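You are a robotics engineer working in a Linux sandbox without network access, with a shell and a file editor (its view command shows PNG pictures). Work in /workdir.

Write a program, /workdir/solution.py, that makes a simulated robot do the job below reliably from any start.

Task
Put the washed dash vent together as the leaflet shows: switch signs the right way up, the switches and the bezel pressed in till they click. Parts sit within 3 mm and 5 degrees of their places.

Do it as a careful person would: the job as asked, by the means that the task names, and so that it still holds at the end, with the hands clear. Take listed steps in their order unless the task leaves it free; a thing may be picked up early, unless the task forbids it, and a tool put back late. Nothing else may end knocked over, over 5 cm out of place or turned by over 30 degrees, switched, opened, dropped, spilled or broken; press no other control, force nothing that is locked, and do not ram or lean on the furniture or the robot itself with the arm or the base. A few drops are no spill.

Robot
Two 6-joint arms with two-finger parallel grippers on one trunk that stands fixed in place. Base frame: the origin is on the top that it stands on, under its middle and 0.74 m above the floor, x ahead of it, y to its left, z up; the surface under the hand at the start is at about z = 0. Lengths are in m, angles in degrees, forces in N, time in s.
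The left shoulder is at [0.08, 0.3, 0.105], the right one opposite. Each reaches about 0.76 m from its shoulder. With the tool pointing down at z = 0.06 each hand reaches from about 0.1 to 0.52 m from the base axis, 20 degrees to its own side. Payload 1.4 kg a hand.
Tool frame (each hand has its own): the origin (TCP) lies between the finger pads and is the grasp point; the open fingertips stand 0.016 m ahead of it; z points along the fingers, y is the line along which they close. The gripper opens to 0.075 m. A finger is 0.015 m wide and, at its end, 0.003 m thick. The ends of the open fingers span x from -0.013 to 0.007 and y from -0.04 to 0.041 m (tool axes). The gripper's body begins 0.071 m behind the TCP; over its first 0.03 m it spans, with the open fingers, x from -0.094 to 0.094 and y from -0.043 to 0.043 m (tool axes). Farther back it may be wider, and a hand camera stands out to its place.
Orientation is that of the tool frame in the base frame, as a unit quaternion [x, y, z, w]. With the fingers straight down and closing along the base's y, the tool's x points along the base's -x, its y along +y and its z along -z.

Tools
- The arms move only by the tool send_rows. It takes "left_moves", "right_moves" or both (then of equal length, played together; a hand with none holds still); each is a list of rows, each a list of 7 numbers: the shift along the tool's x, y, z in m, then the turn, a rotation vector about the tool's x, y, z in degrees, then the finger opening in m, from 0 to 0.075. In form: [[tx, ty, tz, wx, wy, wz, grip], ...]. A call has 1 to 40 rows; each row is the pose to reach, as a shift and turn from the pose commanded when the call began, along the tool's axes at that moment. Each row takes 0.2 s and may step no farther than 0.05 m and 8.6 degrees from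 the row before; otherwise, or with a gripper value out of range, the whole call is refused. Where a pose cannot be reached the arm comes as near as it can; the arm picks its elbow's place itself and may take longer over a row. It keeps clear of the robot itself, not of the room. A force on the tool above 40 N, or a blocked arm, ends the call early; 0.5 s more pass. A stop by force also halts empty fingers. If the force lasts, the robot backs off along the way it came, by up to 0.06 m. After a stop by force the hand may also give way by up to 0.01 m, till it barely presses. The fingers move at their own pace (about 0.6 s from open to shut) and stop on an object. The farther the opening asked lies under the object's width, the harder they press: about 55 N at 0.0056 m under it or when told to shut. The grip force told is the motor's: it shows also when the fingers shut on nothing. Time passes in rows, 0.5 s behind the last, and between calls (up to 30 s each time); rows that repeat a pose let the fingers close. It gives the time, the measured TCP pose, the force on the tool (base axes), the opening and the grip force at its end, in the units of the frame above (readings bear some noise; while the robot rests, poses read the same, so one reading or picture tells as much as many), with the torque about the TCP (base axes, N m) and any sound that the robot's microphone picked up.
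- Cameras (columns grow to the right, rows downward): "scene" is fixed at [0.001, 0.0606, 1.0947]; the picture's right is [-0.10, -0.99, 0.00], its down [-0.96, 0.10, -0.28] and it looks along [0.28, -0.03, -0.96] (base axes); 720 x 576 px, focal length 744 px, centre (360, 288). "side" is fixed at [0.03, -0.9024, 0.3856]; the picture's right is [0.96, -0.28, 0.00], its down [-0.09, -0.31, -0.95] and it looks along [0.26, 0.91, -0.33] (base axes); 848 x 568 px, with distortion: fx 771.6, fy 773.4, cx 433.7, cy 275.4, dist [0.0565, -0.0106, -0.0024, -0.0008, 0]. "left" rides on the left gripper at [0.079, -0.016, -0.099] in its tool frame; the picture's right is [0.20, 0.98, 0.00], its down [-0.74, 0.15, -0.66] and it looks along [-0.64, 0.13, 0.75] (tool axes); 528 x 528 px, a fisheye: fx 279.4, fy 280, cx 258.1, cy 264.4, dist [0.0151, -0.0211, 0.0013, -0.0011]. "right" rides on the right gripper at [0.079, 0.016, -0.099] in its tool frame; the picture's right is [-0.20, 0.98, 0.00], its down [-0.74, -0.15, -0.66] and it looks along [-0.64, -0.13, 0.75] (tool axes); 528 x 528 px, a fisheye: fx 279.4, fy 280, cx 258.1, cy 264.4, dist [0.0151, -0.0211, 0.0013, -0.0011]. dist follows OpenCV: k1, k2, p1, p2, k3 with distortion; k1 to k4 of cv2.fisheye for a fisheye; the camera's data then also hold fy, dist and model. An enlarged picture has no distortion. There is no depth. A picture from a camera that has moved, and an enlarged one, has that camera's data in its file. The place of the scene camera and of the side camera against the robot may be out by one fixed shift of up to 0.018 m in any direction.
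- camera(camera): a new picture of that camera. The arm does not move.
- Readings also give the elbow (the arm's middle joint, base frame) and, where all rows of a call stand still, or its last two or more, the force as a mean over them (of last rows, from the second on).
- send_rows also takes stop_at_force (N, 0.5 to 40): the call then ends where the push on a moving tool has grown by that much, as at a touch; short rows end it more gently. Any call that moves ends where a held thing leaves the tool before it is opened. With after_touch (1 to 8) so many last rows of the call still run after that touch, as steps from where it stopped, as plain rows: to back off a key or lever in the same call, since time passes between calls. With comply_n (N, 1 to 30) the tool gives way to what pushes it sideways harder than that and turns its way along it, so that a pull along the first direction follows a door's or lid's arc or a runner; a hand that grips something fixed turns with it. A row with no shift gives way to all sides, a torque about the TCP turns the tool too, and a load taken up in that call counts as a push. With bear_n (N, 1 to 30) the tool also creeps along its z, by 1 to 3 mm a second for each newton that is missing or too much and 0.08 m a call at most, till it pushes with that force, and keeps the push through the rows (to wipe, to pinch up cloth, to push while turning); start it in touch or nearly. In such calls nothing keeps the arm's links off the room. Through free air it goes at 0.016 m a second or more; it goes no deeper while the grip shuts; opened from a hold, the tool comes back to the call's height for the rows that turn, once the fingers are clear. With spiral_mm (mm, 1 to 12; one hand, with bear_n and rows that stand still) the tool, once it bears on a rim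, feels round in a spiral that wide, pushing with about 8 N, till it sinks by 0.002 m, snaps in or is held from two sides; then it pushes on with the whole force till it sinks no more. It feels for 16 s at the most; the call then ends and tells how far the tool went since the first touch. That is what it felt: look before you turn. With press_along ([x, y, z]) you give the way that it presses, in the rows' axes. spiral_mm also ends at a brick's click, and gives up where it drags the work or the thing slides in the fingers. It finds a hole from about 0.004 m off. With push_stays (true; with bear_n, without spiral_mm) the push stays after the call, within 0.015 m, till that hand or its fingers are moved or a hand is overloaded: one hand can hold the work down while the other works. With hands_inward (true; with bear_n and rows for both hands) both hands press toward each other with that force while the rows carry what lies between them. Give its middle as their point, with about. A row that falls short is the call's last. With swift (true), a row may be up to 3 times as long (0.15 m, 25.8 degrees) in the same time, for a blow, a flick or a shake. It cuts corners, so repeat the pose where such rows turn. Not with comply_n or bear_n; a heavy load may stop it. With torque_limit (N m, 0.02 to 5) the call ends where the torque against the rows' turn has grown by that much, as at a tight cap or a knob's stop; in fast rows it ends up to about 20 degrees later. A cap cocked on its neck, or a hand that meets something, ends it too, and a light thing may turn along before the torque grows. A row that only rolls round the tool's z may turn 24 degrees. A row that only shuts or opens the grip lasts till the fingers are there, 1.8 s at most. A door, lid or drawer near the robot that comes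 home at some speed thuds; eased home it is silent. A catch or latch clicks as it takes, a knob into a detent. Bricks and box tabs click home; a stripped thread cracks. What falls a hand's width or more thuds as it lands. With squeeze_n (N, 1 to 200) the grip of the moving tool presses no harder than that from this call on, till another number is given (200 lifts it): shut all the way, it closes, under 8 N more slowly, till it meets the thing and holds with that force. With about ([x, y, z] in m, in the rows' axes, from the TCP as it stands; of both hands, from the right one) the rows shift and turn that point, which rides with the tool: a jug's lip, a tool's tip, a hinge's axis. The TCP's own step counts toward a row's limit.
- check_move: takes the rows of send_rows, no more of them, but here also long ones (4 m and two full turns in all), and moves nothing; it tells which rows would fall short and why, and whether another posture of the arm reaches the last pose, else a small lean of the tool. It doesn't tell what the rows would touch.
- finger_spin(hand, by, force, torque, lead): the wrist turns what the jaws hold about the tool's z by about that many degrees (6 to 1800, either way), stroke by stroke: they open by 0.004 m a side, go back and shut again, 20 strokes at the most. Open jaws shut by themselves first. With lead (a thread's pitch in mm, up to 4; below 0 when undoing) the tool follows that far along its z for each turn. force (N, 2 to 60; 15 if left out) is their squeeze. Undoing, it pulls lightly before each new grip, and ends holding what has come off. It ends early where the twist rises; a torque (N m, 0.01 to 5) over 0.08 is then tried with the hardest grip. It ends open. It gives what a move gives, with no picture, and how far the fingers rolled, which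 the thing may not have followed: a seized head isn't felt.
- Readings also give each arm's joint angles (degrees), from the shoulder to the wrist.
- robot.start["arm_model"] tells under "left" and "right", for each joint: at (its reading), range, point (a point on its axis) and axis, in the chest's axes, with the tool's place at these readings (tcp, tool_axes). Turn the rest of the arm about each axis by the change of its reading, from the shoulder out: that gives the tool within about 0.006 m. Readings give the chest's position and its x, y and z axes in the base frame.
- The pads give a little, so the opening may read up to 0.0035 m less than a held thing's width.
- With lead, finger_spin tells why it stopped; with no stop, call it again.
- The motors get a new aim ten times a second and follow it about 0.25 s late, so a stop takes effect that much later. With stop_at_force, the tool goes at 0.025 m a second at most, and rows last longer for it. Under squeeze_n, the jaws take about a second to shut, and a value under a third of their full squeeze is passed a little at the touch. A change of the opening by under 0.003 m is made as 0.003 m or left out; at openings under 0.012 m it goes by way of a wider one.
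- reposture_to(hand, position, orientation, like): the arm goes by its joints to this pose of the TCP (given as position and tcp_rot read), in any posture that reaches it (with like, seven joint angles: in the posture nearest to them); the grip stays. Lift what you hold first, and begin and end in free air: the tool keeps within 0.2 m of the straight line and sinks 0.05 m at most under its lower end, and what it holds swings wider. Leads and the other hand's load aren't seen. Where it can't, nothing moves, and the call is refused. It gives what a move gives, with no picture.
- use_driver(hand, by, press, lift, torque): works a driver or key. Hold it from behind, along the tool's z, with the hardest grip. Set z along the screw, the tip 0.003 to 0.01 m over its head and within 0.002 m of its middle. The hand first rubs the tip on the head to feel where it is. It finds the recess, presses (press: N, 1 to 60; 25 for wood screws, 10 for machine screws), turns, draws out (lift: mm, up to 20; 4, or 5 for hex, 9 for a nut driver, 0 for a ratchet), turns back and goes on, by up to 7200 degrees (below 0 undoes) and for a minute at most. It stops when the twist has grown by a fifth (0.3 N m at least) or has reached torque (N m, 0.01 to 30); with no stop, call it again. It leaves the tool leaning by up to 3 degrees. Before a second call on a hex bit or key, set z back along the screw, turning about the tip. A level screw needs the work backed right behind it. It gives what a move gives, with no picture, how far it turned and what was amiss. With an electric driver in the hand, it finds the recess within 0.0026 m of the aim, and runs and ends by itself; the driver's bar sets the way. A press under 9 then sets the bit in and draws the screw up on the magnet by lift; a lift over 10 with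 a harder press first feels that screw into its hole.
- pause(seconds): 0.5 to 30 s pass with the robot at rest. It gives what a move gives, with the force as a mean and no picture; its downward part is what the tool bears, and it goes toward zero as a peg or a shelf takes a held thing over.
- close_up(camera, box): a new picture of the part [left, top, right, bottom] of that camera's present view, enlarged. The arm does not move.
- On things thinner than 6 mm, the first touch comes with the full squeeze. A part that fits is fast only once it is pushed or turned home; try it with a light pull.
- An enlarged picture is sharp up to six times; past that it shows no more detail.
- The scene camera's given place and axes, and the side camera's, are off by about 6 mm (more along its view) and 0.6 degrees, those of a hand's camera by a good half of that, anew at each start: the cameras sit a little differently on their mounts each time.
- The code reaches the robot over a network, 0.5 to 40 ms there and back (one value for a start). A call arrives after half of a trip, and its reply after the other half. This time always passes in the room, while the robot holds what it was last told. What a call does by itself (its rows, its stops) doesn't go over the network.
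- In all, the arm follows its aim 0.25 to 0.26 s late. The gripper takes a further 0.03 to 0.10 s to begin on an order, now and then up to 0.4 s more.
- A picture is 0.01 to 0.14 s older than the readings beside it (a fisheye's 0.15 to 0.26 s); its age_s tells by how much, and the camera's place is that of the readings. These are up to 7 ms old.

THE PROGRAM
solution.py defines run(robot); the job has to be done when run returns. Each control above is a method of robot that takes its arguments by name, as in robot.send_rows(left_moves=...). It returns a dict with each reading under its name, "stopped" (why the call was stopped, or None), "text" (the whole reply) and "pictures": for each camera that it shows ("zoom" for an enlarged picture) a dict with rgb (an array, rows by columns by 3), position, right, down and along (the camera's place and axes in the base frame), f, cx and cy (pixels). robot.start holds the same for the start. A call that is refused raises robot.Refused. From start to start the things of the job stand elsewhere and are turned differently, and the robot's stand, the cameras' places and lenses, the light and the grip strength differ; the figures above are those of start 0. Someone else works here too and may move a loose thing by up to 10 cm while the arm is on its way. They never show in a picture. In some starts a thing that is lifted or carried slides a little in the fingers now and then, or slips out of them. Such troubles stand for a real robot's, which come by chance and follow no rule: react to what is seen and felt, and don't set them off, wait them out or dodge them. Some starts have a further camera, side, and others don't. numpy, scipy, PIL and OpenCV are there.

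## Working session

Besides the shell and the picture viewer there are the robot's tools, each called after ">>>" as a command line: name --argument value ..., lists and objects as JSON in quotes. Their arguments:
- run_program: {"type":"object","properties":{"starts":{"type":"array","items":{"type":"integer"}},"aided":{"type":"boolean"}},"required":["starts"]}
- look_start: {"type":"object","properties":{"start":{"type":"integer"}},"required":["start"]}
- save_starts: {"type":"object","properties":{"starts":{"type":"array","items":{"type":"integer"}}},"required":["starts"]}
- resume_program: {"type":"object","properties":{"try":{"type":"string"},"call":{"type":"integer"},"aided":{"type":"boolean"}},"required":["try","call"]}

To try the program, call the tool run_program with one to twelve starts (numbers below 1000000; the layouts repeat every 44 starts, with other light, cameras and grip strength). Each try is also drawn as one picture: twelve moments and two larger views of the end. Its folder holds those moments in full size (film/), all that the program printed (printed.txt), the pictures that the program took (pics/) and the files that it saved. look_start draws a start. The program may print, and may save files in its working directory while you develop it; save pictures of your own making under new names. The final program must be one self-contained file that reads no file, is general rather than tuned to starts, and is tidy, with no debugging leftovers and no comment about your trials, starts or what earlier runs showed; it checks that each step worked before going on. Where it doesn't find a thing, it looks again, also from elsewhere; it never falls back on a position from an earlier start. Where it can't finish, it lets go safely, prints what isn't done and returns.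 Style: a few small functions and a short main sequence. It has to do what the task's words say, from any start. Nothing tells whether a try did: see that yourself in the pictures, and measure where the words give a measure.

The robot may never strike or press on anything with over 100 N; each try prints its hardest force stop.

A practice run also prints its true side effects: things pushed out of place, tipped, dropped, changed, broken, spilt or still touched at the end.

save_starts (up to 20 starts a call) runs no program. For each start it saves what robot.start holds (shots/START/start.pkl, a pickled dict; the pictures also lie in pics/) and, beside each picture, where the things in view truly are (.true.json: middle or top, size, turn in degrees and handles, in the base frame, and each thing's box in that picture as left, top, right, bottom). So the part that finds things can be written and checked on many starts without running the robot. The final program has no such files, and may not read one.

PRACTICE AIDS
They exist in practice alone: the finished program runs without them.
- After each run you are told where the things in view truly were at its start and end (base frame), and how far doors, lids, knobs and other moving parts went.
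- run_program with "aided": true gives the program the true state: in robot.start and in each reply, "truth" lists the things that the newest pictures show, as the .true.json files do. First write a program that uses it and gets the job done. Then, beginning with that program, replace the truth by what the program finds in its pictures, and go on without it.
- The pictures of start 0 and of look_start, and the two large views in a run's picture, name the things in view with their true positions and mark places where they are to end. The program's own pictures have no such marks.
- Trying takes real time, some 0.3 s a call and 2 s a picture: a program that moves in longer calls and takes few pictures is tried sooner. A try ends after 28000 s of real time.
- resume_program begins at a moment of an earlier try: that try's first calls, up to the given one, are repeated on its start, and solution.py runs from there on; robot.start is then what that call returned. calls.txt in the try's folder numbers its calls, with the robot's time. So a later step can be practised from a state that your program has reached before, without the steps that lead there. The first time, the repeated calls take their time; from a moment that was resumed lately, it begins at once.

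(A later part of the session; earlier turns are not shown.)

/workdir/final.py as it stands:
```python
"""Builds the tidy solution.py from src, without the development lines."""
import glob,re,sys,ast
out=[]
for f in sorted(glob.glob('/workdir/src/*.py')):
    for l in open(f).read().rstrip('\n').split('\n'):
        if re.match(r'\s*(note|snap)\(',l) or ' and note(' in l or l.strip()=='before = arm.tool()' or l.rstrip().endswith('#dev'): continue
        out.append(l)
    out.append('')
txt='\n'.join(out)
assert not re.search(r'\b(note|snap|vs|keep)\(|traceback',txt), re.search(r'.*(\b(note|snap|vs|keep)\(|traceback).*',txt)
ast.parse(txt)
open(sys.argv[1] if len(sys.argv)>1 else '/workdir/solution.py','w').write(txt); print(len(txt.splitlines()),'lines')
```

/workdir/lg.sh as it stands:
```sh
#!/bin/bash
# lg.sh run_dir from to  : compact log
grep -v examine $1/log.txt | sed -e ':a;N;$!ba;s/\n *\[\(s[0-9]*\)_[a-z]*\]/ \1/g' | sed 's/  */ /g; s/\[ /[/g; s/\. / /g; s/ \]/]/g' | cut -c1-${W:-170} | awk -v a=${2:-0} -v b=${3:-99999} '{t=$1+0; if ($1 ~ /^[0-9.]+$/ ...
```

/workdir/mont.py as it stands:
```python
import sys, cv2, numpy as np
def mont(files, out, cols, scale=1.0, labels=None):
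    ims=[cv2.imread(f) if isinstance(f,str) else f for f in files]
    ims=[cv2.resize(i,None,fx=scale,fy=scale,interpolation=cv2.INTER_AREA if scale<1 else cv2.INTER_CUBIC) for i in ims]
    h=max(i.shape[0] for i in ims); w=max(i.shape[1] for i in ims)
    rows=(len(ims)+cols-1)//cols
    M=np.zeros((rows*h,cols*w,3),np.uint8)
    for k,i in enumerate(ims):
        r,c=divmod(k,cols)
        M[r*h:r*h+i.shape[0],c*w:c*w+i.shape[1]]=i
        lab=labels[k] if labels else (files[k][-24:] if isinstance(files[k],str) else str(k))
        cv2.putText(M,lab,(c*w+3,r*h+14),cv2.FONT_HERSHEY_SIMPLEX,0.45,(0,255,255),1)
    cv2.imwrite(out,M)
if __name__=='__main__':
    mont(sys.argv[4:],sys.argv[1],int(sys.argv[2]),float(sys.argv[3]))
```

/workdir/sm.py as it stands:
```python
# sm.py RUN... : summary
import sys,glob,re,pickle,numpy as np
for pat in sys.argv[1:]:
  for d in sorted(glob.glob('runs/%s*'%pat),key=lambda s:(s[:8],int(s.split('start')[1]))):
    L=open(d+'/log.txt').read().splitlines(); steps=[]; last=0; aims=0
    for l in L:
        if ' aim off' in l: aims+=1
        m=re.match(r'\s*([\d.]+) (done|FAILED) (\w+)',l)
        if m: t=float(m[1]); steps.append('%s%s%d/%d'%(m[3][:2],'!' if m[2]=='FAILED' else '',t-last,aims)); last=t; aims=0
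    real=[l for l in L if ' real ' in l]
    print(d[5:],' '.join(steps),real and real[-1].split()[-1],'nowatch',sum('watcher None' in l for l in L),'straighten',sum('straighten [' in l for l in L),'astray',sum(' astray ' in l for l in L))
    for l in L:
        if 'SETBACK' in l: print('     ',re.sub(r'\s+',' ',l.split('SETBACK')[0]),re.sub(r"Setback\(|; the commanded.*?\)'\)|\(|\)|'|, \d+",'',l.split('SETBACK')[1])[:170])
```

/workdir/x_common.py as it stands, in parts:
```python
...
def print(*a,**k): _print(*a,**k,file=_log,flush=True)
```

>>> run_program --starts '[120,164,208,130,175,129]' --aided true

```text
start 120: the program ran to its end; ended at 2254 s after 8328 calls; force stops 0; side effects: none; picture: runs/063_start120/film.png
truly, at the start (base frame, m): short vane middle [0.24, -0.145, 0.016], turned -90.0 degrees; short vane middle [0.272, -0.145, 0.016], turned -90.0 degrees; short vane middle [0.304, -0.145, 0.016], turned -90.0 degrees; short vane middle [0.336, -0.145, 0.016], turned -90.0 degrees; long vane middle [0.25, 0.405, 0.017], turned -90.0 degrees; long vane middle [0.282, 0.405, 0.017], turned -90.0 degrees; long vane middle [0.346, 0.405, 0.017], turned -90.0 degrees; long vane middle [0.41, 0.405, 0.017], turned -90.0 degrees; slider vane middle [0.092, 0.459, 0.004], turned -96.0 degrees; slider vane middle [0.478, 0.47, 0.004], turned -140.0 degrees; vent thumbwheel middle [0.186, 0.215, 0.015], turned 111.0 degrees; vent thumbwheel middle [0.534, -0.21, 0.015], turned 5.0 degrees; hazard switch middle [0.619, -0.19, 0.014], turned -75.0 degrees; demister switch middle [0.382, -0.309, 0.014], turned 103.0 degrees; lock switch middle [0.522, -0.12, 0.014], turned 135.0 degrees; vent bezel middle [0.43, 0.133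, 0.009], turned -88.0 degrees
truly, at the end (base frame, m): short vane middle [0.269, 0.082, 0.031], turned 0.0 degrees; short vane middle [0.27, 0.044, 0.031], turned 0.0 degrees; short vane middle [0.27, 0.216, 0.031], turned 0.0 degrees; short vane middle [0.27, 0.178, 0.031], turned 0.0 degrees; long vane middle [0.216, 0.52, 0.002], turned -57.0 degrees; long vane middle [0.247, 0.197, 0.06], turned 90.0 degrees; long vane middle [0.293, 0.062, 0.06], turned 90.0 degrees; long vane middle [0.293, 0.197, 0.06], turned 90.0 degrees; slider vane middle [0.27, 0.196, 0.063], turned 90.0 degrees; slider vane middle [0.27, 0.062, 0.063], turned 90.0 degrees; vent thumbwheel middle [0.186, 0.215, 0.015], turned 111.0 degrees; vent thumbwheel middle [0.534, -0.21, 0.015], turned 5.0 degrees; hazard switch middle [0.619, -0.19, 0.014], turned -75.0 degrees; demister switch middle [0.382, -0.309, 0.014], turned 103.0 degrees; lock switch middle [0.522, -0.12, 0.014], turned 135.0 degrees; vent bezel middle [0.434, 0.134, 0.009], turned -87.0 degrees
setback: the left arm fell short (None)
setback: the short vane is not where it was
setback: the short vane is not where it was
setback: no grip gets the short vane to its place
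setback: the short vane is not where it was
setback: the short vane is not where it was
setback: the right hand missed the short vane
setback: the short vane is not where it was
setback: the right hand missed the short vane
setback: the short vane is not where it was
setback: the right hand missed the short vane
setback: the short vane is not where it was
setback: the short vane is not where it was
setback: the short vane is not where it was
setback: the slider vane is not where it was
setback: the slider vane is not where it was
setback: the long vane is not where it was
setback: no grip gets the long vane to its place
setback: the long vane is not where it was
setback: the left hand missed the long vane
setback: the long vane is not where it was
setback: the long vane is not where it was
setback: no grip gets the long vane to its place
setback: the long vane is not where it was
setback: the long vane is not where it was
setback: the long vane is not where it was
setback: no hand gets there
setback: no hand gets there
setback: no hand gets there
setback: no hand gets there
setback: the left hand missed the long vane
setback: the left hand missed the long vane
not done: bezel, hazard switch, demister switch, lock switch, long vane, thumbwheel

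start 164: the program ran to its end; ended at 1561 s after 5594 calls; force stops 0; side effects: none; picture: runs/063_start164/film.png
truly, at the start (base frame, m): short vane middle [0.24, -0.145, 0.016], turned -90.0 degrees; short vane middle [0.272, -0.145, 0.016], turned -90.0 degrees; short vane middle [0.304, -0.145, 0.016], turned -90.0 degrees; short vane middle [0.336, -0.145, 0.016], turned -90.0 degrees; long vane middle [0.25, 0.405, 0.017], turned -90.0 degrees; long vane middle [0.282, 0.405, 0.017], turned -90.0 degrees; long vane middle [0.346, 0.405, 0.017], turned -90.0 degrees; long vane middle [0.41, 0.405, 0.017], turned -90.0 degrees; slider vane middle [0.092, 0.459, 0.004], turned -96.0 degrees; slider vane middle [0.478, 0.47, 0.004], turned -140.0 degrees; vent thumbwheel middle [0.186, 0.215, 0.015], turned 111.0 degrees; vent thumbwheel middle [0.534, -0.21, 0.015], turned 5.0 degrees; hazard switch middle [0.619, -0.19, 0.014], turned -75.0 degrees; demister switch middle [0.382, -0.309, 0.014], turned 103.0 degrees; lock switch middle [0.522, -0.12, 0.014], turned 135.0 degrees; vent bezel middle [0.43, 0.133, 0.009], turned -88.0 degrees
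truly, at the end (base frame, m): short vane middle [0.27, 0.044, 0.031], turned 0.0 degrees; short vane middle [0.27, 0.178, 0.031], turned 0.0 degrees; short vane middle [0.269, 0.216, 0.031], turned 0.0 degrees; short vane middle [0.27, 0.082, 0.031], turned 180.0 degrees; long vane middle [0.247, 0.197, 0.06], turned 90.0 degrees; long vane middle [0.247, 0.064, 0.06], turned 90.0 degrees; long vane middle [0.293, 0.197, 0.06], turned 90.0 degrees; long vane middle [0.293, 0.063, 0.06], turned 90.0 degrees; slider vane middle [0.27, 0.063, 0.063], turned 90.0 degrees; slider vane middle [0.27, 0.197, 0.063], turned 90.0 degrees; vent thumbwheel middle [0.27, -0.001, 0.062], turned 89.0 degrees; vent thumbwheel middle [0.27, 0.261, 0.062], turned -91.0 degrees; hazard switch middle [0.297, 0.13, 0.066], turned -90.0 degrees; demister switch middle [0.27, 0.13, 0.066], turned -90.0 degrees; lock switch middle [0.243, 0.13, 0.066], turned -90.0 degrees; vent bezel middle [0.27, 0.13, 0.066], turned -90.0 degrees
setback: the left camera doesn't make out the housing and the racks
setback: the short vane is not where it was
setback: the slider vane is not where it was
the vent is put together

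start 208: the program ran to its end; ended at 1506 s after 5730 calls; force stops 0; side effects: none; picture: runs/063_start208/film.png
truly, at the start (base frame, m): short vane middle [0.24, -0.145, 0.016], turned -90.0 degrees; short vane middle [0.272, -0.145, 0.016], turned -90.0 degrees; short vane middle [0.304, -0.145, 0.016], turned -90.0 degrees; short vane middle [0.336, -0.145, 0.016], turned -90.0 degrees; long vane middle [0.25, 0.405, 0.017], turned -90.0 degrees; long vane middle [0.282, 0.405, 0.017], turned -90.0 degrees; long vane middle [0.346, 0.405, 0.017], turned -90.0 degrees; long vane middle [0.41, 0.405, 0.017], turned -90.0 degrees; slider vane middle [0.092, 0.459, 0.004], turned -96.0 degrees; slider vane middle [0.478, 0.47, 0.004], turned -140.0 degrees; vent thumbwheel middle [0.186, 0.215, 0.015], turned 111.0 degrees; vent thumbwheel middle [0.534, -0.21, 0.015], turned 5.0 degrees; hazard switch middle [0.619, -0.19, 0.014], turned -75.0 degrees; demister switch middle [0.382, -0.309, 0.014], turned 103.0 degrees; lock switch middle [0.522, -0.12, 0.014], turned 135.0 degrees; vent bezel middle [0.43, 0.133, 0.009], turned -88.0 degrees
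truly, at the end (base frame, m): short vane middle [0.27, 0.044, 0.031], turned 0.0 degrees; short vane middle [0.27, 0.216, 0.031], turned 0.0 degrees; short vane middle [0.269, 0.082, 0.031], turned 180.0 degrees; short vane middle [0.27, 0.178, 0.031], turned 0.0 degrees; long vane middle [0.247, 0.198, 0.06], turned 90.0 degrees; long vane middle [0.247, 0.062, 0.06], turned 90.0 degrees; long vane middle [0.293, 0.063, 0.06], turned 90.0 degrees; long vane middle [0.293, 0.197, 0.06], turned 90.0 degrees; slider vane middle [0.27, 0.196, 0.063], turned 90.0 degrees; slider vane middle [0.27, 0.063, 0.063], turned 90.0 degrees; vent thumbwheel middle [0.27, 0.262, 0.062], turned 90.0 degrees; vent thumbwheel middle [0.27, 0.0, 0.062], turned -90.0 degrees; hazard switch middle [0.297, 0.13, 0.066], turned -90.0 degrees; demister switch middle [0.27, 0.13, 0.066], turned -90.0 degrees; lock switch middle [0.243, 0.13, 0.066], turned -90.0 degrees; vent bezel middle [0.27, 0.13, 0.066], turned -90.0 degrees
setback: the left hand has no room at the slider vane
setback: the demister switch is not where it was
the vent is put together

start 130: the program ran to its end; ended at 2179 s after 9142 calls; force stops 0; side effects: none; picture: runs/063_start130/film.png
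truly, at the start (base frame, m): short vane middle [0.24, -0.145, 0.016], turned -90.0 degrees; short vane middle [0.272, -0.145, 0.016], turned -90.0 degrees; short vane middle [0.304, -0.145, 0.016], turned -90.0 degrees; short vane middle [0.336, -0.145, 0.016], turned -90.0 degrees; long vane middle [0.25, 0.405, 0.017], turned -90.0 degrees; long vane middle [0.282, 0.405, 0.017], turned -90.0 degrees; long vane middle [0.346, 0.405, 0.017], turned -90.0 degrees; long vane middle [0.41, 0.405, 0.017], turned -90.0 degrees; slider vane middle [0.491, 0.402, 0.004], turned 89.0 degrees; slider vane middle [0.217, 0.325, 0.004], turned 6.0 degrees; vent thumbwheel middle [0.531, -0.11, 0.015], turned 133.0 degrees; vent thumbwheel middle [0.474, -0.271, 0.015], turned 137.0 degrees; hazard switch middle [0.542, -0.206, 0.014], turned -27.0 degrees; demister switch middle [0.584, -0.262, 0.014], turned 166.0 degrees; lock switch middle [0.435, -0.093, 0.016], turned -90.0 degrees; vent bezel middle [0.442, 0.117, 0.009], turned 74.0 degrees
truly, at the end (base frame, m): short vane middle [0.271, 0.178, 0.031], turned 180.0 degrees; short vane middle [0.271, 0.082, 0.031], turned 0.0 degrees; short vane middle [0.27, 0.216, 0.031], turned 0.0 degrees; short vane middle [0.27, 0.044, 0.031], turned 180.0 degrees; long vane middle [0.293, 0.064, 0.06], turned 90.0 degrees; long vane middle [0.247, 0.062, 0.06], turned 90.0 degrees; long vane middle [0.293, 0.197, 0.06], turned 90.0 degrees; long vane middle [0.247, 0.196, 0.06], turned 90.0 degrees; slider vane middle [0.27, 0.198, 0.063], turned -90.0 degrees; slider vane middle [0.27, 0.063, 0.063], turned 90.0 degrees; vent thumbwheel middle [0.27, 0.262, 0.062], turned -90.0 degrees; vent thumbwheel middle [0.27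, -0.001, 0.062], turned 91.0 degrees; hazard switch middle [0.297, 0.13, 0.066], turned -90.0 degrees; demister switch middle [0.27, 0.13, 0.066], turned -90.0 degrees; lock switch middle [0.243, 0.13, 0.066], turned -90.0 degrees; vent bezel middle [0.27, 0.13, 0.066], turned 90.0 degrees
setback: the left arm fell short (None)
setback: the short vane is not where it was
setback: the short vane is not where it was
setback: the left hand has no room at the short vane
setback: the right hand has no room at the short vane
setback: the short vane doesn't lie in the fingers as it should
setback: the right hand doesn't get to the short vane
setback: the left arm fell short (None)
setback: the right hand missed the short vane
setback: no grip gets the short vane to its place
setback: no grip gets the short vane to its place
setback: the left hand missed the slider vane
setback: the left hand has no room at the slider vane
setback: no grip gets the slider vane to its place
setback: the left hand has no room at the slider vane
setback: the left hand doesn't get to the lock switch
the vent is put together

start 175: the program ran to its end; ended at 1312 s after 7527 calls; force stops 0; side effects: none; picture: runs/063_start175/film.png
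truly, at the start (base frame, m): short vane middle [0.19, -0.095, 0.016], turned -90.0 degrees; short vane middle [0.222, -0.095, 0.016], turned -90.0 degrees; short vane middle [0.254, -0.095, 0.016], turned -90.0 degrees; short vane middle [0.286, -0.095, 0.016], turned -90.0 degrees; long vane middle [0.2, 0.455, 0.017], turned -90.0 degrees; long vane middle [0.232, 0.455, 0.017], turned -90.0 degrees; long vane middle [0.296, 0.455, 0.017], turned -90.0 degrees; long vane middle [0.36, 0.455, 0.017], turned -90.0 degrees; slider vane middle [0.454, 0.438, 0.004], turned 87.0 degrees; slider vane middle [0.328, 0.455, 0.02], turned -90.0 degrees; vent thumbwheel middle [-0.006, 0.115, 0.015], turned -83.0 degrees; vent thumbwheel middle [0.046, 0.104, 0.015], turned 176.0 degrees; hazard switch middle [0.344, -0.221, 0.014], turned 10.0 degrees; demister switch middle [0.35, -0.281, 0.014], turned -150.0 degrees; lock switch middle [0.385, -0.043, 0.016], turned -90.0 degrees; vent bezel middle [0.376, 0.18, 0.009], turned -89.0 degrees
truly, at the end (base frame, m): short vane middle [0.22, 0.266, 0.031], turned 0.0 degrees; short vane middle [0.22, 0.228, 0.031], turned 0.0 degrees; short vane middle [0.22, 0.132, 0.031], turned 0.0 degrees; short vane middle [0.22, 0.094, 0.031], turned 0.0 degrees; long vane middle [0.243, 0.246, 0.06], turned 90.0 degrees; long vane middle [0.197, 0.247, 0.06], turned 90.0 degrees; long vane middle [0.243, 0.113, 0.06], turned 90.0 degrees; long vane middle [0.197, 0.113, 0.06], turned 90.0 degrees; slider vane middle [0.22, 0.113, 0.063], turned 90.0 degrees; slider vane middle [0.22, 0.247, 0.063], turned 90.0 degrees; vent thumbwheel middle [0.22, 0.049, 0.062], turned -90.0 degrees; vent thumbwheel middle [0.22, 0.311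, 0.062], turned -90.0 degrees; hazard switch middle [0.247, 0.18, 0.066], turned -90.0 degrees; demister switch middle [0.22, 0.18, 0.066], turned -90.0 degrees; lock switch middle [0.193, 0.18, 0.066], turned -90.0 degrees; vent bezel middle [0.22, 0.18, 0.066], turned -90.0 degrees
setback: the left hand missed the thumbwheel
setback: the thumbwheel is not where it was
the vent is put together

start 129: the program ran to its end; ended at 1237 s after 5692 calls; force stops 0; side effects: none; picture: runs/063_start129/film.png
truly, at the start (base frame, m): short vane middle [0.19, -0.445, 0.016], turned -90.0 degrees; short vane middle [0.222, -0.445, 0.016], turned -90.0 degrees; short vane middle [0.254, -0.445, 0.016], turned -90.0 degrees; short vane middle [0.286, -0.445, 0.016], turned -90.0 degrees; long vane middle [0.2, 0.105, 0.017], turned -90.0 degrees; long vane middle [0.232, 0.105, 0.017], turned -90.0 degrees; long vane middle [0.296, 0.105, 0.017], turned -90.0 degrees; long vane middle [0.36, 0.105, 0.017], turned -90.0 degrees; slider vane middle [0.298, 0.191, 0.004], turned -22.0 degrees; slider vane middle [0.413, 0.06, 0.004], turned 84.0 degrees; vent thumbwheel middle [0.129, -0.387, 0.015], turned -12.0 degrees; vent thumbwheel middle [0.547, -0.466, 0.015], turned -166.0 degrees; hazard switch middle [0.51, -0.368, 0.014], turned -51.0 degrees; demister switch middle [0.497, -0.424, 0.014], turned -118.0 degrees; lock switch middle [0.323, -0.343, 0.014], turned 42.0 degrees; vent bezel middle [0.395, -0.157, 0.009], turned 87.0 degrees
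truly, at the end (base frame, m): short vane middle [0.22, -0.122, 0.031], turned 0.0 degrees; short vane middle [0.22, -0.218, 0.031], turned 0.0 degrees; short vane middle [0.22, -0.256, 0.031], turned 0.0 degrees; short vane middle [0.22, -0.084, 0.031], turned 0.0 degrees; long vane middle [0.243, -0.238, 0.06], turned -90.0 degrees; long vane middle [0.197, -0.236, 0.06], turned -90.0 degrees; long vane middle [0.197, -0.103, 0.06], turned -90.0 degrees; long vane middle [0.243, -0.104, 0.06], turned -90.0 degrees; slider vane middle [0.22, -0.237, 0.063], turned 90.0 degrees; slider vane middle [0.22, -0.103, 0.063], turned 90.0 degrees; vent thumbwheel middle [0.22, -0.301, 0.062], turned 90.0 degrees; vent thumbwheel middle [0.22, -0.038, 0.062], turned -90.0 degrees; hazard switch middle [0.247, -0.17, 0.066], turned -90.0 degrees; demister switch middle [0.22, -0.17, 0.066], turned -90.0 degrees; lock switch middle [0.193, -0.17, 0.066], turned -90.0 degrees; vent bezel middle [0.22, -0.17, 0.066], turned 90.0 degrees
setback: the right arm was stopped (stopped in row 3 (right hand): the held thing left the tool; the commanded pose is now the measured one)
the vent is put together
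```

```bash
cd /workdir && python3 final.py && python3 sm.py 063
```

```text
1973 lines
063_start120 sh225/3 sh70/3 sh73/3 sh595/6 sl239/3 sl112/3 lo65/3 lo66/3 lo69/6 lo!735/0 3240 nowatch 0 straighten 0 astray 3
       67.4   the left arm fell short None [come_to, visit, go, travel]
       84.5   the short vane is not where it was [advance, pick, come_to, sight]
       371.7   the short vane is not where it was [persist, install, advance, sight]
       403.3   no grip gets the short vane to its place [install, advance, next_step, plan]
       435.4   the short vane is not where it was [persist, install, advance, sight]
       468.6   the short vane is not where it was [persist, install, advance, sight]
       527.8   the right hand missed the short vane [install, advance, pick, close_on]
       534.7   the short vane is not where it was [persist, install, advance, sight]
       585.8   the right hand missed the short vane [install, advance, pick, close_on]
       592.0   the short vane is not where it was [persist, install, advance, sight]
       752.4   the right hand missed the short vane [install, advance, pick, close_on]
       811.3   the short vane is not where it was [install, advance, hand_over, sight]
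       830.5   the short vane is not where it was [install, advance, hand_over, sight]
       856.4   the short vane is not where it was [persist, install, advance, sight]
       999.3   the slider vane is not where it was [persist, install, advance, sight]
      1057.0   the slider vane is not where it was [advance, pick, come_to, sight]
      1522.9   the long vane is not where it was [persist, install, advance, sight]
      1553.6   no grip gets the long vane to its place [install, advance, next_step, plan]
      1630.2   the long vane is not where it was [persist, install, advance, sight]
      1712.4   the left hand missed the long vane [install, advance, pick, close_on]
      1741.0   the long vane is not where it was [persist, install, advance, sight]
      1821.5   the long vane is not where it was [advance, pick, come_to, sight]
      1858.4   no grip gets the long vane to its place [install, advance, next_step, plan]
      1955.4   the long vane is not where it was [persist, install, advance, sight]
      2029.6   the long vane is not where it was [persist, install, advance, sight]
      2103.2   the long vane is not where it was [persist, install, advance, sight]
      2156.6   no hand gets there [install, advance, overlook, approach]
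      2162.7   no hand gets there [install, advance, overlook, approach]
      2164.4   no hand gets there [install, advance, overlook, approach]
      2166.0   no hand gets there [install, advance, overlook, approach]
      2217.9   the left hand missed the long vane [install, advance, pick, close_on]
      2245.0   the left hand missed the long vane [install, advance, pick, close_on]
063_start129 sh104/3 sh70/3 sh63/3 sh61/3 sl111/3 sl87/3 lo72/3 lo61/3 lo75/3 lo69/3 th41/4 th88/4 ha57/4 de57/4 lo99/4 sl3/0 sl2/0 be96/4 sl3/0 sl2/0 1669 nowatch 1 straighten 0 astray 0
      1148.5   the right arm was stopped stopped in row 3 right hand: the held thing left the tool [advance, pick, rise, glide]
063_start130 sh129/3 sh447/11 sh78/3 sh311/3 sl169/12 sl277/3 lo70/3 lo59/3 lo74/3 lo71/3 th81/4 th52/4 ha70/4 de139/4 lo68/4 sl3/0 sl2/0 be59/4 sl3/0 sl2/0 2950 nowatch 1 straighten 2 astray 15
       148.0   the left arm fell short None [come_to, visit, go, travel]
       282.0   the short vane is not where it was [advance, pick, come_to, sight]
       319.3   the short vane is not where it was [advance, pick, come_to, sight]
       360.4   the left hand has no room at the short vane [advance, pick, come_to, stance]
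       418.1   the right hand has no room at the short vane [advance, pick, come_to, stance]
       465.6   "the short vane doesnt lie in the fingers as it should" [install, advance, pick, check_hold]
       691.6   "the right hand doesnt get to the short vane" [install, advance, pick, come_to]
       729.3   the left arm fell short None [come_to, visit, go, travel]
       772.6   the right hand missed the short vane [install, advance, pick, close_on]
       834.6   no grip gets the short vane to its place [install, advance, next_step, plan]
       863.0   no grip gets the short vane to its place [install, advance, next_step, plan]
      1159.8   the left hand missed the slider vane [install, advance, pick, close_on]
      1180.1   the left hand has no room at the slider vane [advance, pick, come_to, stance]
      1215.5   no grip gets the slider vane to its place [install, advance, next_step, plan]
      1269.7   the left hand has no room at the slider vane [advance, pick, come_to, stance]
      2046.6   "the left hand doesnt get to the lock switch" [install, advance, pick, come_to]
063_start164 sh143/3 sh73/3 sh72/3 sh96/5 sl199/3 sl137/3 lo67/3 lo68/3 lo61/3 lo65/3 th90/4 th48/4 ha87/4 de137/4 lo130/4 sl3/0 sl2/0 be62/4 sl3/0 sl2/0 1971 nowatch 1 straighten 1 astray 0
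       7.8   "the left camera doesnt make out the housing and the racks" [overlook, approach, visit, locate]
       138.8   the short vane is not where it was [advance, pick, come_to, sight]
       417.5   the slider vane is not where it was [advance, pick, come_to, sight]
063_start175 sh113/3 sh78/7 sh60/3 sh51/3 sl60/3 sl121/3 lo64/3 lo40/3 lo54/3 lo55/3 th95/4 th152/4 ha122/4 de112/4 lo51/4 sl3/0 sl2/0 be62/4 sl3/0 sl2/0 1929 nowatch 3 straighten 2 astray 0
       837.6   the left hand missed the thumbwheel [install, advance, pick, close_on]
       857.3   the thumbwheel is not where it was [persist, install, advance, sight]
063_start208 sh133/3 sh86/7 sh80/3 sh94/3 sl166/3 sl130/3 lo60/3 lo69/3 lo58/3 lo62/3 th53/4 th56/4 ha74/4 de162/4 lo142/4 sl3/0 sl2/0 be58/4 sl3/0 sl2/0 1941 nowatch 1 straighten 0 astray 0
       567.9   the left hand has no room at the slider vane [advance, push, come_to, stance]
      1137.9   the demister switch is not where it was [persist, install, advance, sight]
```

```bash
cd /workdir && cmp solution.py bak/final_062.py && W=330 ./lg.sh runs/063_start120 20 125 | grep -v " reach " | cut -c1-330 | head -30; echo -----; W=330 ./lg.sh runs/063_start130 128 235 | grep -v " reach " | head -26
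```

```text
 24.8 mount right 0.84 [76.1 19.3 -99]
 24.8 locate right 0.92 0.90 500 [-5.9 -8.5 -1.5 1.8 -1.4 1.7]
 27.3 locate right 0.91 0.90 500 [2.6 2.6 1 -0.1 0.2 -0.1]
 35.9 survey [('beze', 160, 4, 17, 0.94), ('slid', 202, 347, 4, 0.76), ('slid', -186, 329, 5, 0.71), ('haza', 349, -320, 28, 0.82), ('demi', 112, -439, 28, 0.85), ('shor', 34, -275, 27, 1.8), ('shor', 2, -275, 27, 1.79), ('shor', 66, -275, 27, 1.77), ('shor', -30, -275, 27, 1.46), ('lock', 252, -251, 28, 0.79), ('long', -20, 275
 35.9 pick short vane left [34 -275 27.] width 4.0 tool z [-0 -3.4 -9.4] (0, 0)
 67.4 SETBACK Setback('the left arm fell short (None)') [('come_to', 1696), ('visit', 1400), ('go', 1389), ('travel', 873)]
 68.9 pick short vane left [2 -275 27.] width 4.0 tool z [-0 -3.4 -9.4] (0, 0)
 84.5 locate wider 0.31 0.88
 84.5 locate left 0.88 0.80 500 [46.8 -14.6 24.4 2.1 4.5 -0.8]
 84.5 sight any 0.22 0.17 first 0.23 0.19
 84.5 sight short vane 0.23 0.19 102 [6.5 1.1 2.4 -1.9 -3 -1.9] TRUE [1 -274 15.] err [7.9 0.7 2.9] tilt 11/3 yaw -90 s001
 84.5 SETBACK Setback('the short vane is not where it was') [('advance', 1925), ('pick', 1712), ('come_to', 1697), ('sight', 1551)]
 102.5 survey [('beze', 160, 4, 17, 0.95), ('slid', 202, 347, 5, 0.77), ('slid', -186, 329, 5, 0.72), ('haza', 349, -320, 28, 0.82), ('demi', 112, -439, 28, 0.85), ('shor', 34, -275, 27, 1.79), ('shor', 66, -275, 27, 1.77), ('shor', -30, -275, 27, 1.47), ('shor', 129, -63, 23, 0.68), ('lock', 252, -251, 28, 0.8), ('long', -20, 2
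 102.5 plan short vane cost 11.0 first 3.0
 102.5 pick short vane right [34 -275 27.] width 4.0 tool z [0 6.4 -7.7] (0, 0)
-----
 129.0 locate left 0.93 0.92 500 [-0.1 -0.6 -0.4 0 -0.1 -0.1]
 129.0 register 0.97 500 [0 -0.2 0.1 -0 0 0.1]
 129.0 inspect short vane seat 0.64 0.30 195 [0.1 0.3 -0.2 4.6 -0.1 0.1] TRUE [0 86 31.] err [0 0 0.3] tilt 0/0 yaw 0 s010
 129.0 done short vane [0 86.] real 179
 129.0 state 621
 129.0 pick short vane left [66 -275 27.] width 4.0 tool z [-0 -3.4 -9.4] (0, 0)
 148.0 SETBACK Setback('the left arm fell short (None)') [('come_to', 1696), ('visit', 1400), ('go', 1389), ('travel', 873)]
 149.5 pick short vane left [-30 -275 27.] width 4.0 tool z [-0 -3.4 -9.4] (0, 0)
 181.3 locate left 0.91 0.88 500 [-2.3 1.6 -2.3 -0.3 -0.5 0.1]
 181.3 sight any 0.72 0.58 first 0.60 0.41
 181.3 sight short vane 0.72 0.58 260 [0.6 -2.3 10.1 0.1 -5.8 0.4] TRUE [-30 -275 16.] err [0.6 -1.1 9.7] tilt 0/5 yaw -90 s011
 184.8 sight short vane 0.71 0.50 239 [0.6 2.2 -0.2 -0.4 -0.6 0.2] TRUE [-30 -275 16.] err [1.3 1.2 9.5] tilt 0/6 yaw -90 s012
 189.7 closed 2.7 of 4.0
 192.2 hold wider 0.86 0.62 139 first 0.73 0.38
 192.2 hold 0.86 0.62 139 [3.3 1.7 13 -9.2 15.1 -0.2] op 2.6 TRUE [-31 -274 57.] err [2.7 3.3 -2.5] tilt 5/22 yaw -89 s013
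 192.2 seat short vane left [0 48 78.] tool z [5.7 -1.6 -8]
 196.2 locate left 0.88 0.86 500 [0.5 -1 0.2 0.2 0.1 0.2]
 204.0 locate right 0.86 0.85 500 [0.9 -0.1 0.2 0.1 0.1 0.1]
 204.0 watcher (array([86.8, -164.8, 248]), array([25 , 37.8, 73.4, 60.6, 34.8, 54.1]))
 204.0 register 0.96 500 [0.4 0.4 0.5 0 -0 -0]
 204.0 hold 0.81 0.54 139 [0.1 0.1 0 0.7 0.1 -0.3] op 2.6 TRUE [0 46 104.] err [-2.7 1.9 -7.4] tilt 22/7 yaw -5 s014
 204.0 register 0.83 500 [-0 0.4 -0 0 -0 0.1]
 204.0 across 0.60 0.49 247 [0.7 -0.1 -5.5 1.9 -21.2 0.3] TRUE [0 46 104.] err [0.5 0.9 -0.7] tilt 22/21 yaw -5 s015
 204.0 aim off [-2.7 -1.6 30 7.3 -0.1 -1.6]
 211.2 register 0.96 500 [-1 -0.3 0.1 0 -0.1 -0]
 211.2 hold 0.73 0.54 139 [0 0.1 -0 0.4 0.1 -0.3] op 2.6 TRUE [4 48 95.] err [-2.7 0.9 -7.6] tilt 23/0 yaw -1 s016
```

```bash
cd /workdir && grep -v check_move runs/063_start120/calls.txt | awk '$2>34 && $2<86' | tail -14 | tr '\n' ';'; echo; grep -v check_move runs/063_start130/calls.txt | awk '$2>128 && $2<183' | tr '\n' ';'; echo; grep -n -A3 "fell short" runs/063_start120/log.txt | cut -c1-400 | head; grep -n "fell short" -B2 -A1 src/f_arm.py; cat mkres.py
```

```text
19 38.2 s close_up;20 38.9 s close_up;21 39.0 s close_up;22 40.3 s close_up;23 41.7 s close_up;24 42.0 s close_up;25 42.2 s close_up;26 45.7 s close_up;509 62.7 s send_rows;510 67.4 s send_rows;511 68.2 s send_rows;512 68.9 s send_rows;1147 84.5 s send_rows;1148 84.5 s camera;
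619 129.0 s send_rows;620 129.1 s camera;621 129.3 s close_up;1056 148.0 s send_rows;1057 148.7 s send_rows;1058 149.5 s send_rows;1929 181.3 s send_rows;1930 181.3 s camera;1931 181.5 s close_up;
33:  67.4 SETBACK Setback('the left arm fell short (None)') [('come_to', 1696), ('visit', 1400), ('go', 1389), ('travel', 873)]
34-  68.9 pick short vane left [   2. -275.   27.] width 4.0 tool z [-0.  -3.4 -9.4] (0, 0)
35-  84.5   locate wider 0.31 0.88
36-  84.5   locate left 0.88 0.80 500 [ 46.8 -14.6  24.4   2.1   4.5  -0.8]
165-            self.aim = np.clip(self.aim, self.joints - 1.5 * BAND, self.joints + 1.5 * BAND)
166-            if stopped or np.abs(piece[-1] - self.joints).max() > 5:
167:                raise Setback(f"the {self.side} arm fell short ({stopped})")
168-
# mkres.py RUN STATE first [last]: a build that goes on from a saved state with JOB[first:last]
import sys,subprocess
run,state,first=sys.argv[1:4]; last=sys.argv[4] if len(sys.argv)>4 else ''
open('x_res.py','w').write('''
def run(robot):
    bench=restore(Spy(robot),'/workdir/runs/%s/state_%s.pkl'); bench.watcher=None
    for step in JOB[%s:%s]:
        if not persist(bench,install,*step,tries=4): break
    for arm in bench.arms: persist(bench,Bench.park,arm)
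'''%(run,state,first,last))
subprocess.run('python3 build.py x_dev.py x_r1.py x_res.py',shell=True)
```

```bash
cd /workdir && cat > solution.py <<'EOF'
import cv2
def run(robot):
    print(robot.start["text"][:1500])
    p=robot.camera(camera="scene")["pictures"]["scene"]
    cv2.imwrite("now.png",p["rgb"][:,:,2::-1])
EOF
```

```text
(no output)
```

>>> resume_program --try "runs/063_start120" --call 510

```text
start 120: the program ran to its end; ended at 67 s after 1 calls; force stops 0; side effects: none; picture: runs/064_start120/film.png
truly, at the start (base frame, m): short vane middle [0.24, -0.145, 0.016], turned -90.0 degrees; short vane middle [0.272, -0.145, 0.016], turned -90.0 degrees; short vane middle [0.304, -0.145, 0.016], turned -90.0 degrees; short vane middle [0.336, -0.145, 0.016], turned -90.0 degrees; long vane middle [0.25, 0.405, 0.017], turned -90.0 degrees; long vane middle [0.282, 0.405, 0.017], turned -90.0 degrees; long vane middle [0.346, 0.405, 0.017], turned -90.0 degrees; long vane middle [0.41, 0.405, 0.017], turned -90.0 degrees; slider vane middle [0.092, 0.459, 0.004], turned -96.0 degrees; slider vane middle [0.478, 0.47, 0.004], turned -140.0 degrees; vent thumbwheel middle [0.186, 0.215, 0.015], turned 111.0 degrees; vent thumbwheel middle [0.534, -0.21, 0.015], turned 5.0 degrees; hazard switch middle [0.619, -0.19, 0.014], turned -75.0 degrees; demister switch middle [0.382, -0.309, 0.014], turned 103.0 degrees; lock switch middle [0.522, -0.12, 0.014], turned 135.0 degrees; vent bezel middle [0.43, 0.133, 0.009], turned -88.0 degrees
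truly, at the end (base frame, m): short vane middle [0.24, -0.145, 0.016], turned -90.0 degrees; short vane middle [0.272, -0.145, 0.016], turned -90.0 degrees; short vane middle [0.304, -0.145, 0.016], turned -90.0 degrees; short vane middle [0.336, -0.145, 0.016], turned -90.0 degrees; long vane middle [0.25, 0.405, 0.017], turned -90.0 degrees; long vane middle [0.282, 0.405, 0.017], turned -90.0 degrees; long vane middle [0.346, 0.405, 0.017], turned -90.0 degrees; long vane middle [0.41, 0.405, 0.017], turned -90.0 degrees; slider vane middle [0.092, 0.459, 0.004], turned -96.0 degrees; slider vane middle [0.478, 0.47, 0.004], turned -140.0 degrees; vent thumbwheel middle [0.186, 0.215, 0.015], turned 111.0 degrees; vent thumbwheel middle [0.534, -0.21, 0.015], turned 5.0 degrees; hazard switch middle [0.619, -0.19, 0.014], turned -75.0 degrees; demister switch middle [0.382, -0.309, 0.014], turned 103.0 degrees; lock switch middle [0.522, -0.12, 0.014], turned 135.0 degrees; vent bezel middle [0.43, 0.133, 0.009], turned -88.0 degrees
clock: 67.4
left_position: [0.321, -0.1188, 0.0806]
left_tcp_rot: [0.692, 0.71, -0.111, 0.069]
left_ft_force: [0.5, -1.2, 2.0]
left_mean force: [-1.57, 1.49, 0.24]
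left_moment: [0.05, 0.01, 0.01]
left_opening: 0.016
left_finger_force: 0.0
left_joint angles: [57.0, 61.3, 0.0, 20.7, 87.3, 79.3, -30.6]
left_elbow: [0.197, 0.0891, 0.232]
right_position: [-0.1785, -0.5018, 0.18]
right_tcp_rot: [0.935, 0.344, -0.081, 0.033]
right_ft_force: [-2.1, -1.5, 0.6]
right_mean force: [-1.29, -1.13, 0.57]
right_moment: [-0.05, -0.02, 0.02]
right_opening: 0.04
right_finger_force: 0.1
right_joint angles: [-139.9, 10.7, 0.0, 79.3, 80.0, 89.6, -0.3]
right_elbow: [0.007, -0.3441, 0.3639]
left joints allow a turn about the tool's z of: [80.0, -10.0]
chest position: [-0.0, 0.0001, 0.1048]
chest axes: [[1.0, 0.0, 0.0], [0.0, 1.0, 0.0], [0.0, 0.0, 1.0]]
```

```bash
cd /workdir && python3 final.py && ls -d runs/064*
```

```text
1973 lines
runs/064_start120
```

```bash
cd /workdir && head -12 runs/063_start120/log.txt | cut -c1-150; ls runs/063_start120/pics | grep -E "^114[0-9]"; python3 - <<'EOF'
from mont import mont
import glob
mont(['runs/063_start120/pics/1148_left.png',glob.glob('runs/063_start120/s001_*.jpg')[0],glob.glob('runs/063_start130/s011_*.jpg')[0]],'v/a.png',3,0.9)
EOF
```

```text
   7.6 mount left 0.77 [ 81.6 -14.6 -97.4]
   7.6   locate wider 0.36 0.85
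   7.6   locate left 0.85 0.82 500 [-16.2  -1.1  -7.7   0.3  -8.   -0. ]
  11.7   locate left 0.82 0.78 500 [ 0.5 -4.2 -0.2  0.3 -0.  -0.1]
  24.8 mount right 0.84 [ 76.1  19.3 -99. ]
  24.8   locate right 0.92 0.90 500 [-5.9 -8.5 -1.5  1.8 -1.4  1.7]
  27.3   locate right 0.91 0.90 500 [ 2.6  2.6  1.  -0.1  0.2 -0.1]
  35.9    examine bezel [160.5   3.6  17.1] support 0.96 0.93 tint 0.93 count 0.54
  35.9    examine slider vane [ 45.7 275.3  28.7] support 0.38 0.15 tint 0.00 count 0.19
  35.9    examine slider vane [108.8 275.   28.9] support 0.53 0.12 tint 0.00 count 0.20
  35.9    examine slider vane [202.2 346.8   4.5] support 0.79 0.74 tint 1.00 count 0.26
  35.9    examine slider vane [-185.9  329.1    5. ] support 0.73 0.69 tint 1.00 count 0.26[ WARN:0@0.014] global loadsave.cpp:275 findDecoder imread_('runs/063_start120/pics/1148_left.png'): can't open/read file: check file path/integrity
Traceback (most recent call last):
  File "<stdin>", line 3, in <module>
  File "/workdir/mont.py", line 4, in mont
    ims=[cv2.resize(i,None,fx=scale,fy=scale,interpolation=cv2.INTER_AREA if scale<1 else cv2.INTER_CUBIC) for i in ims]
         ~~~~~~~~~~^^^^^^^^^^^^^^^^^^^^^^^^^^^^^^^^^^^^^^^^^^^^^^^^^^^^^^^^^^^^^^^^^^^^^^^^^^^^^^^^^^^^^^^
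cv2.error: OpenCV(4.12.0) /io/opencv/modules/imgproc/src/resize.cpp:4208: error: (-215:Assertion failed) !ssize.empty() in function 'resize'
```

View /workdir/v/a.png

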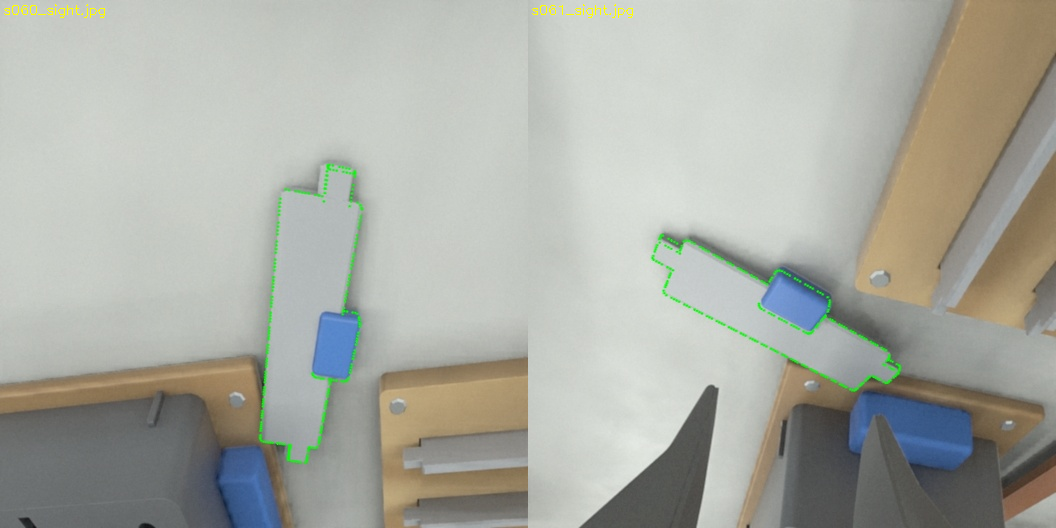

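```bash
cd /workdir && ls runs/063_start120/pics | sort -n | grep png | sed -n 24,36p | tr '\n' ' '; python3 - <<'EOF'
from mont import mont
import glob
c=sorted(glob.glob('runs/063_start120/pics/*_left.png'),key=lambda f:int(f.split('/')[-1].split('_')[0]))
f=[x for x in c if int(x.split('/')[-1].split('_')[0])>500][0]; print(f)
mont([f,glob.glob('runs/063_start120/s001_*.jpg')[0],glob.glob('runs/063_start130/s011_*.jpg')[0]],'v/b.png',3,0.9)
EOF
```

```text
1162_left.png 1163_zoom.png 1172_scene.png 1173_zoom.png 1174_zoom.png 1175_zoom.png 1176_zoom.png 1177_zoom.png 1178_zoom.png 1179_zoom.png 1180_zoom.png 1181_zoom.png 1183_zoom.png runs/063_start120/pics/1162_left.png
```

View /workdir/v/b.png

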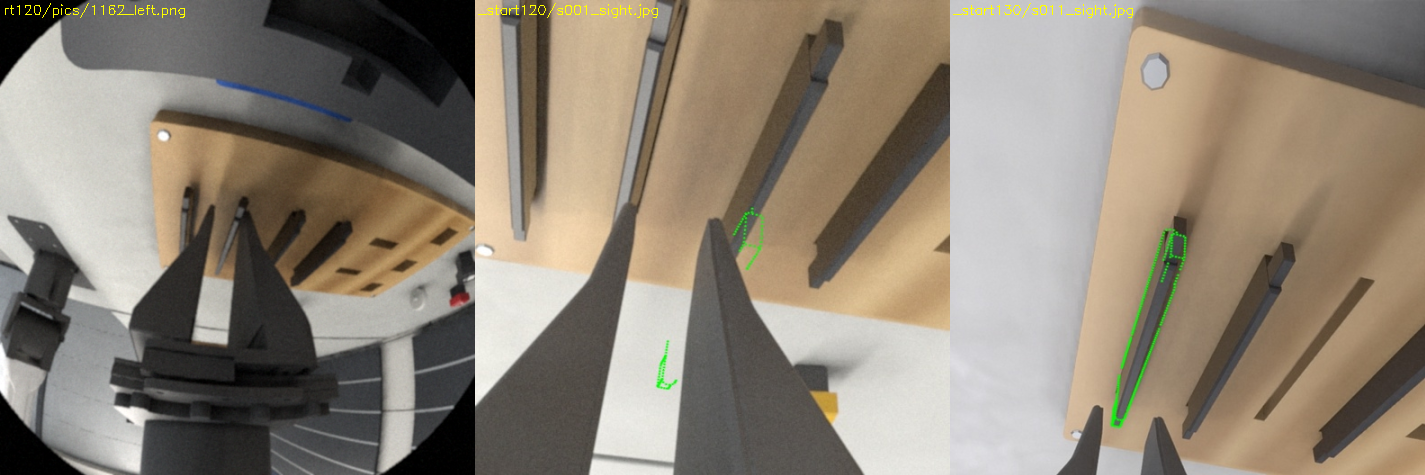

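```bash
cd /workdir && cmp solution.py bak/final_062.py && echo same; wc -l src/*.py; ls runs | tail -20
```

```text
same
    85 src/a_math.py
   128 src/b_shape.py
   234 src/c_parts.py
   190 src/d_vision.py
    65 src/e_kin.py
   201 src/f_arm.py
    77 src/g_ground.py
   208 src/h_plan.py
   139 src/i_survey.py
   160 src/j_bench.py
   141 src/k_seeing.py
   239 src/l_skills.py
   134 src/m_main.py
  2001 total
061_start99
062_start108
062_start109
062_start110
062_start112
062_start113
062_start115
062_start116
062_start117
062_start119
062_start120
062_start121
062_start131
063_start120
063_start129
063_start130
063_start164
063_start175
063_start208
064_start120
```

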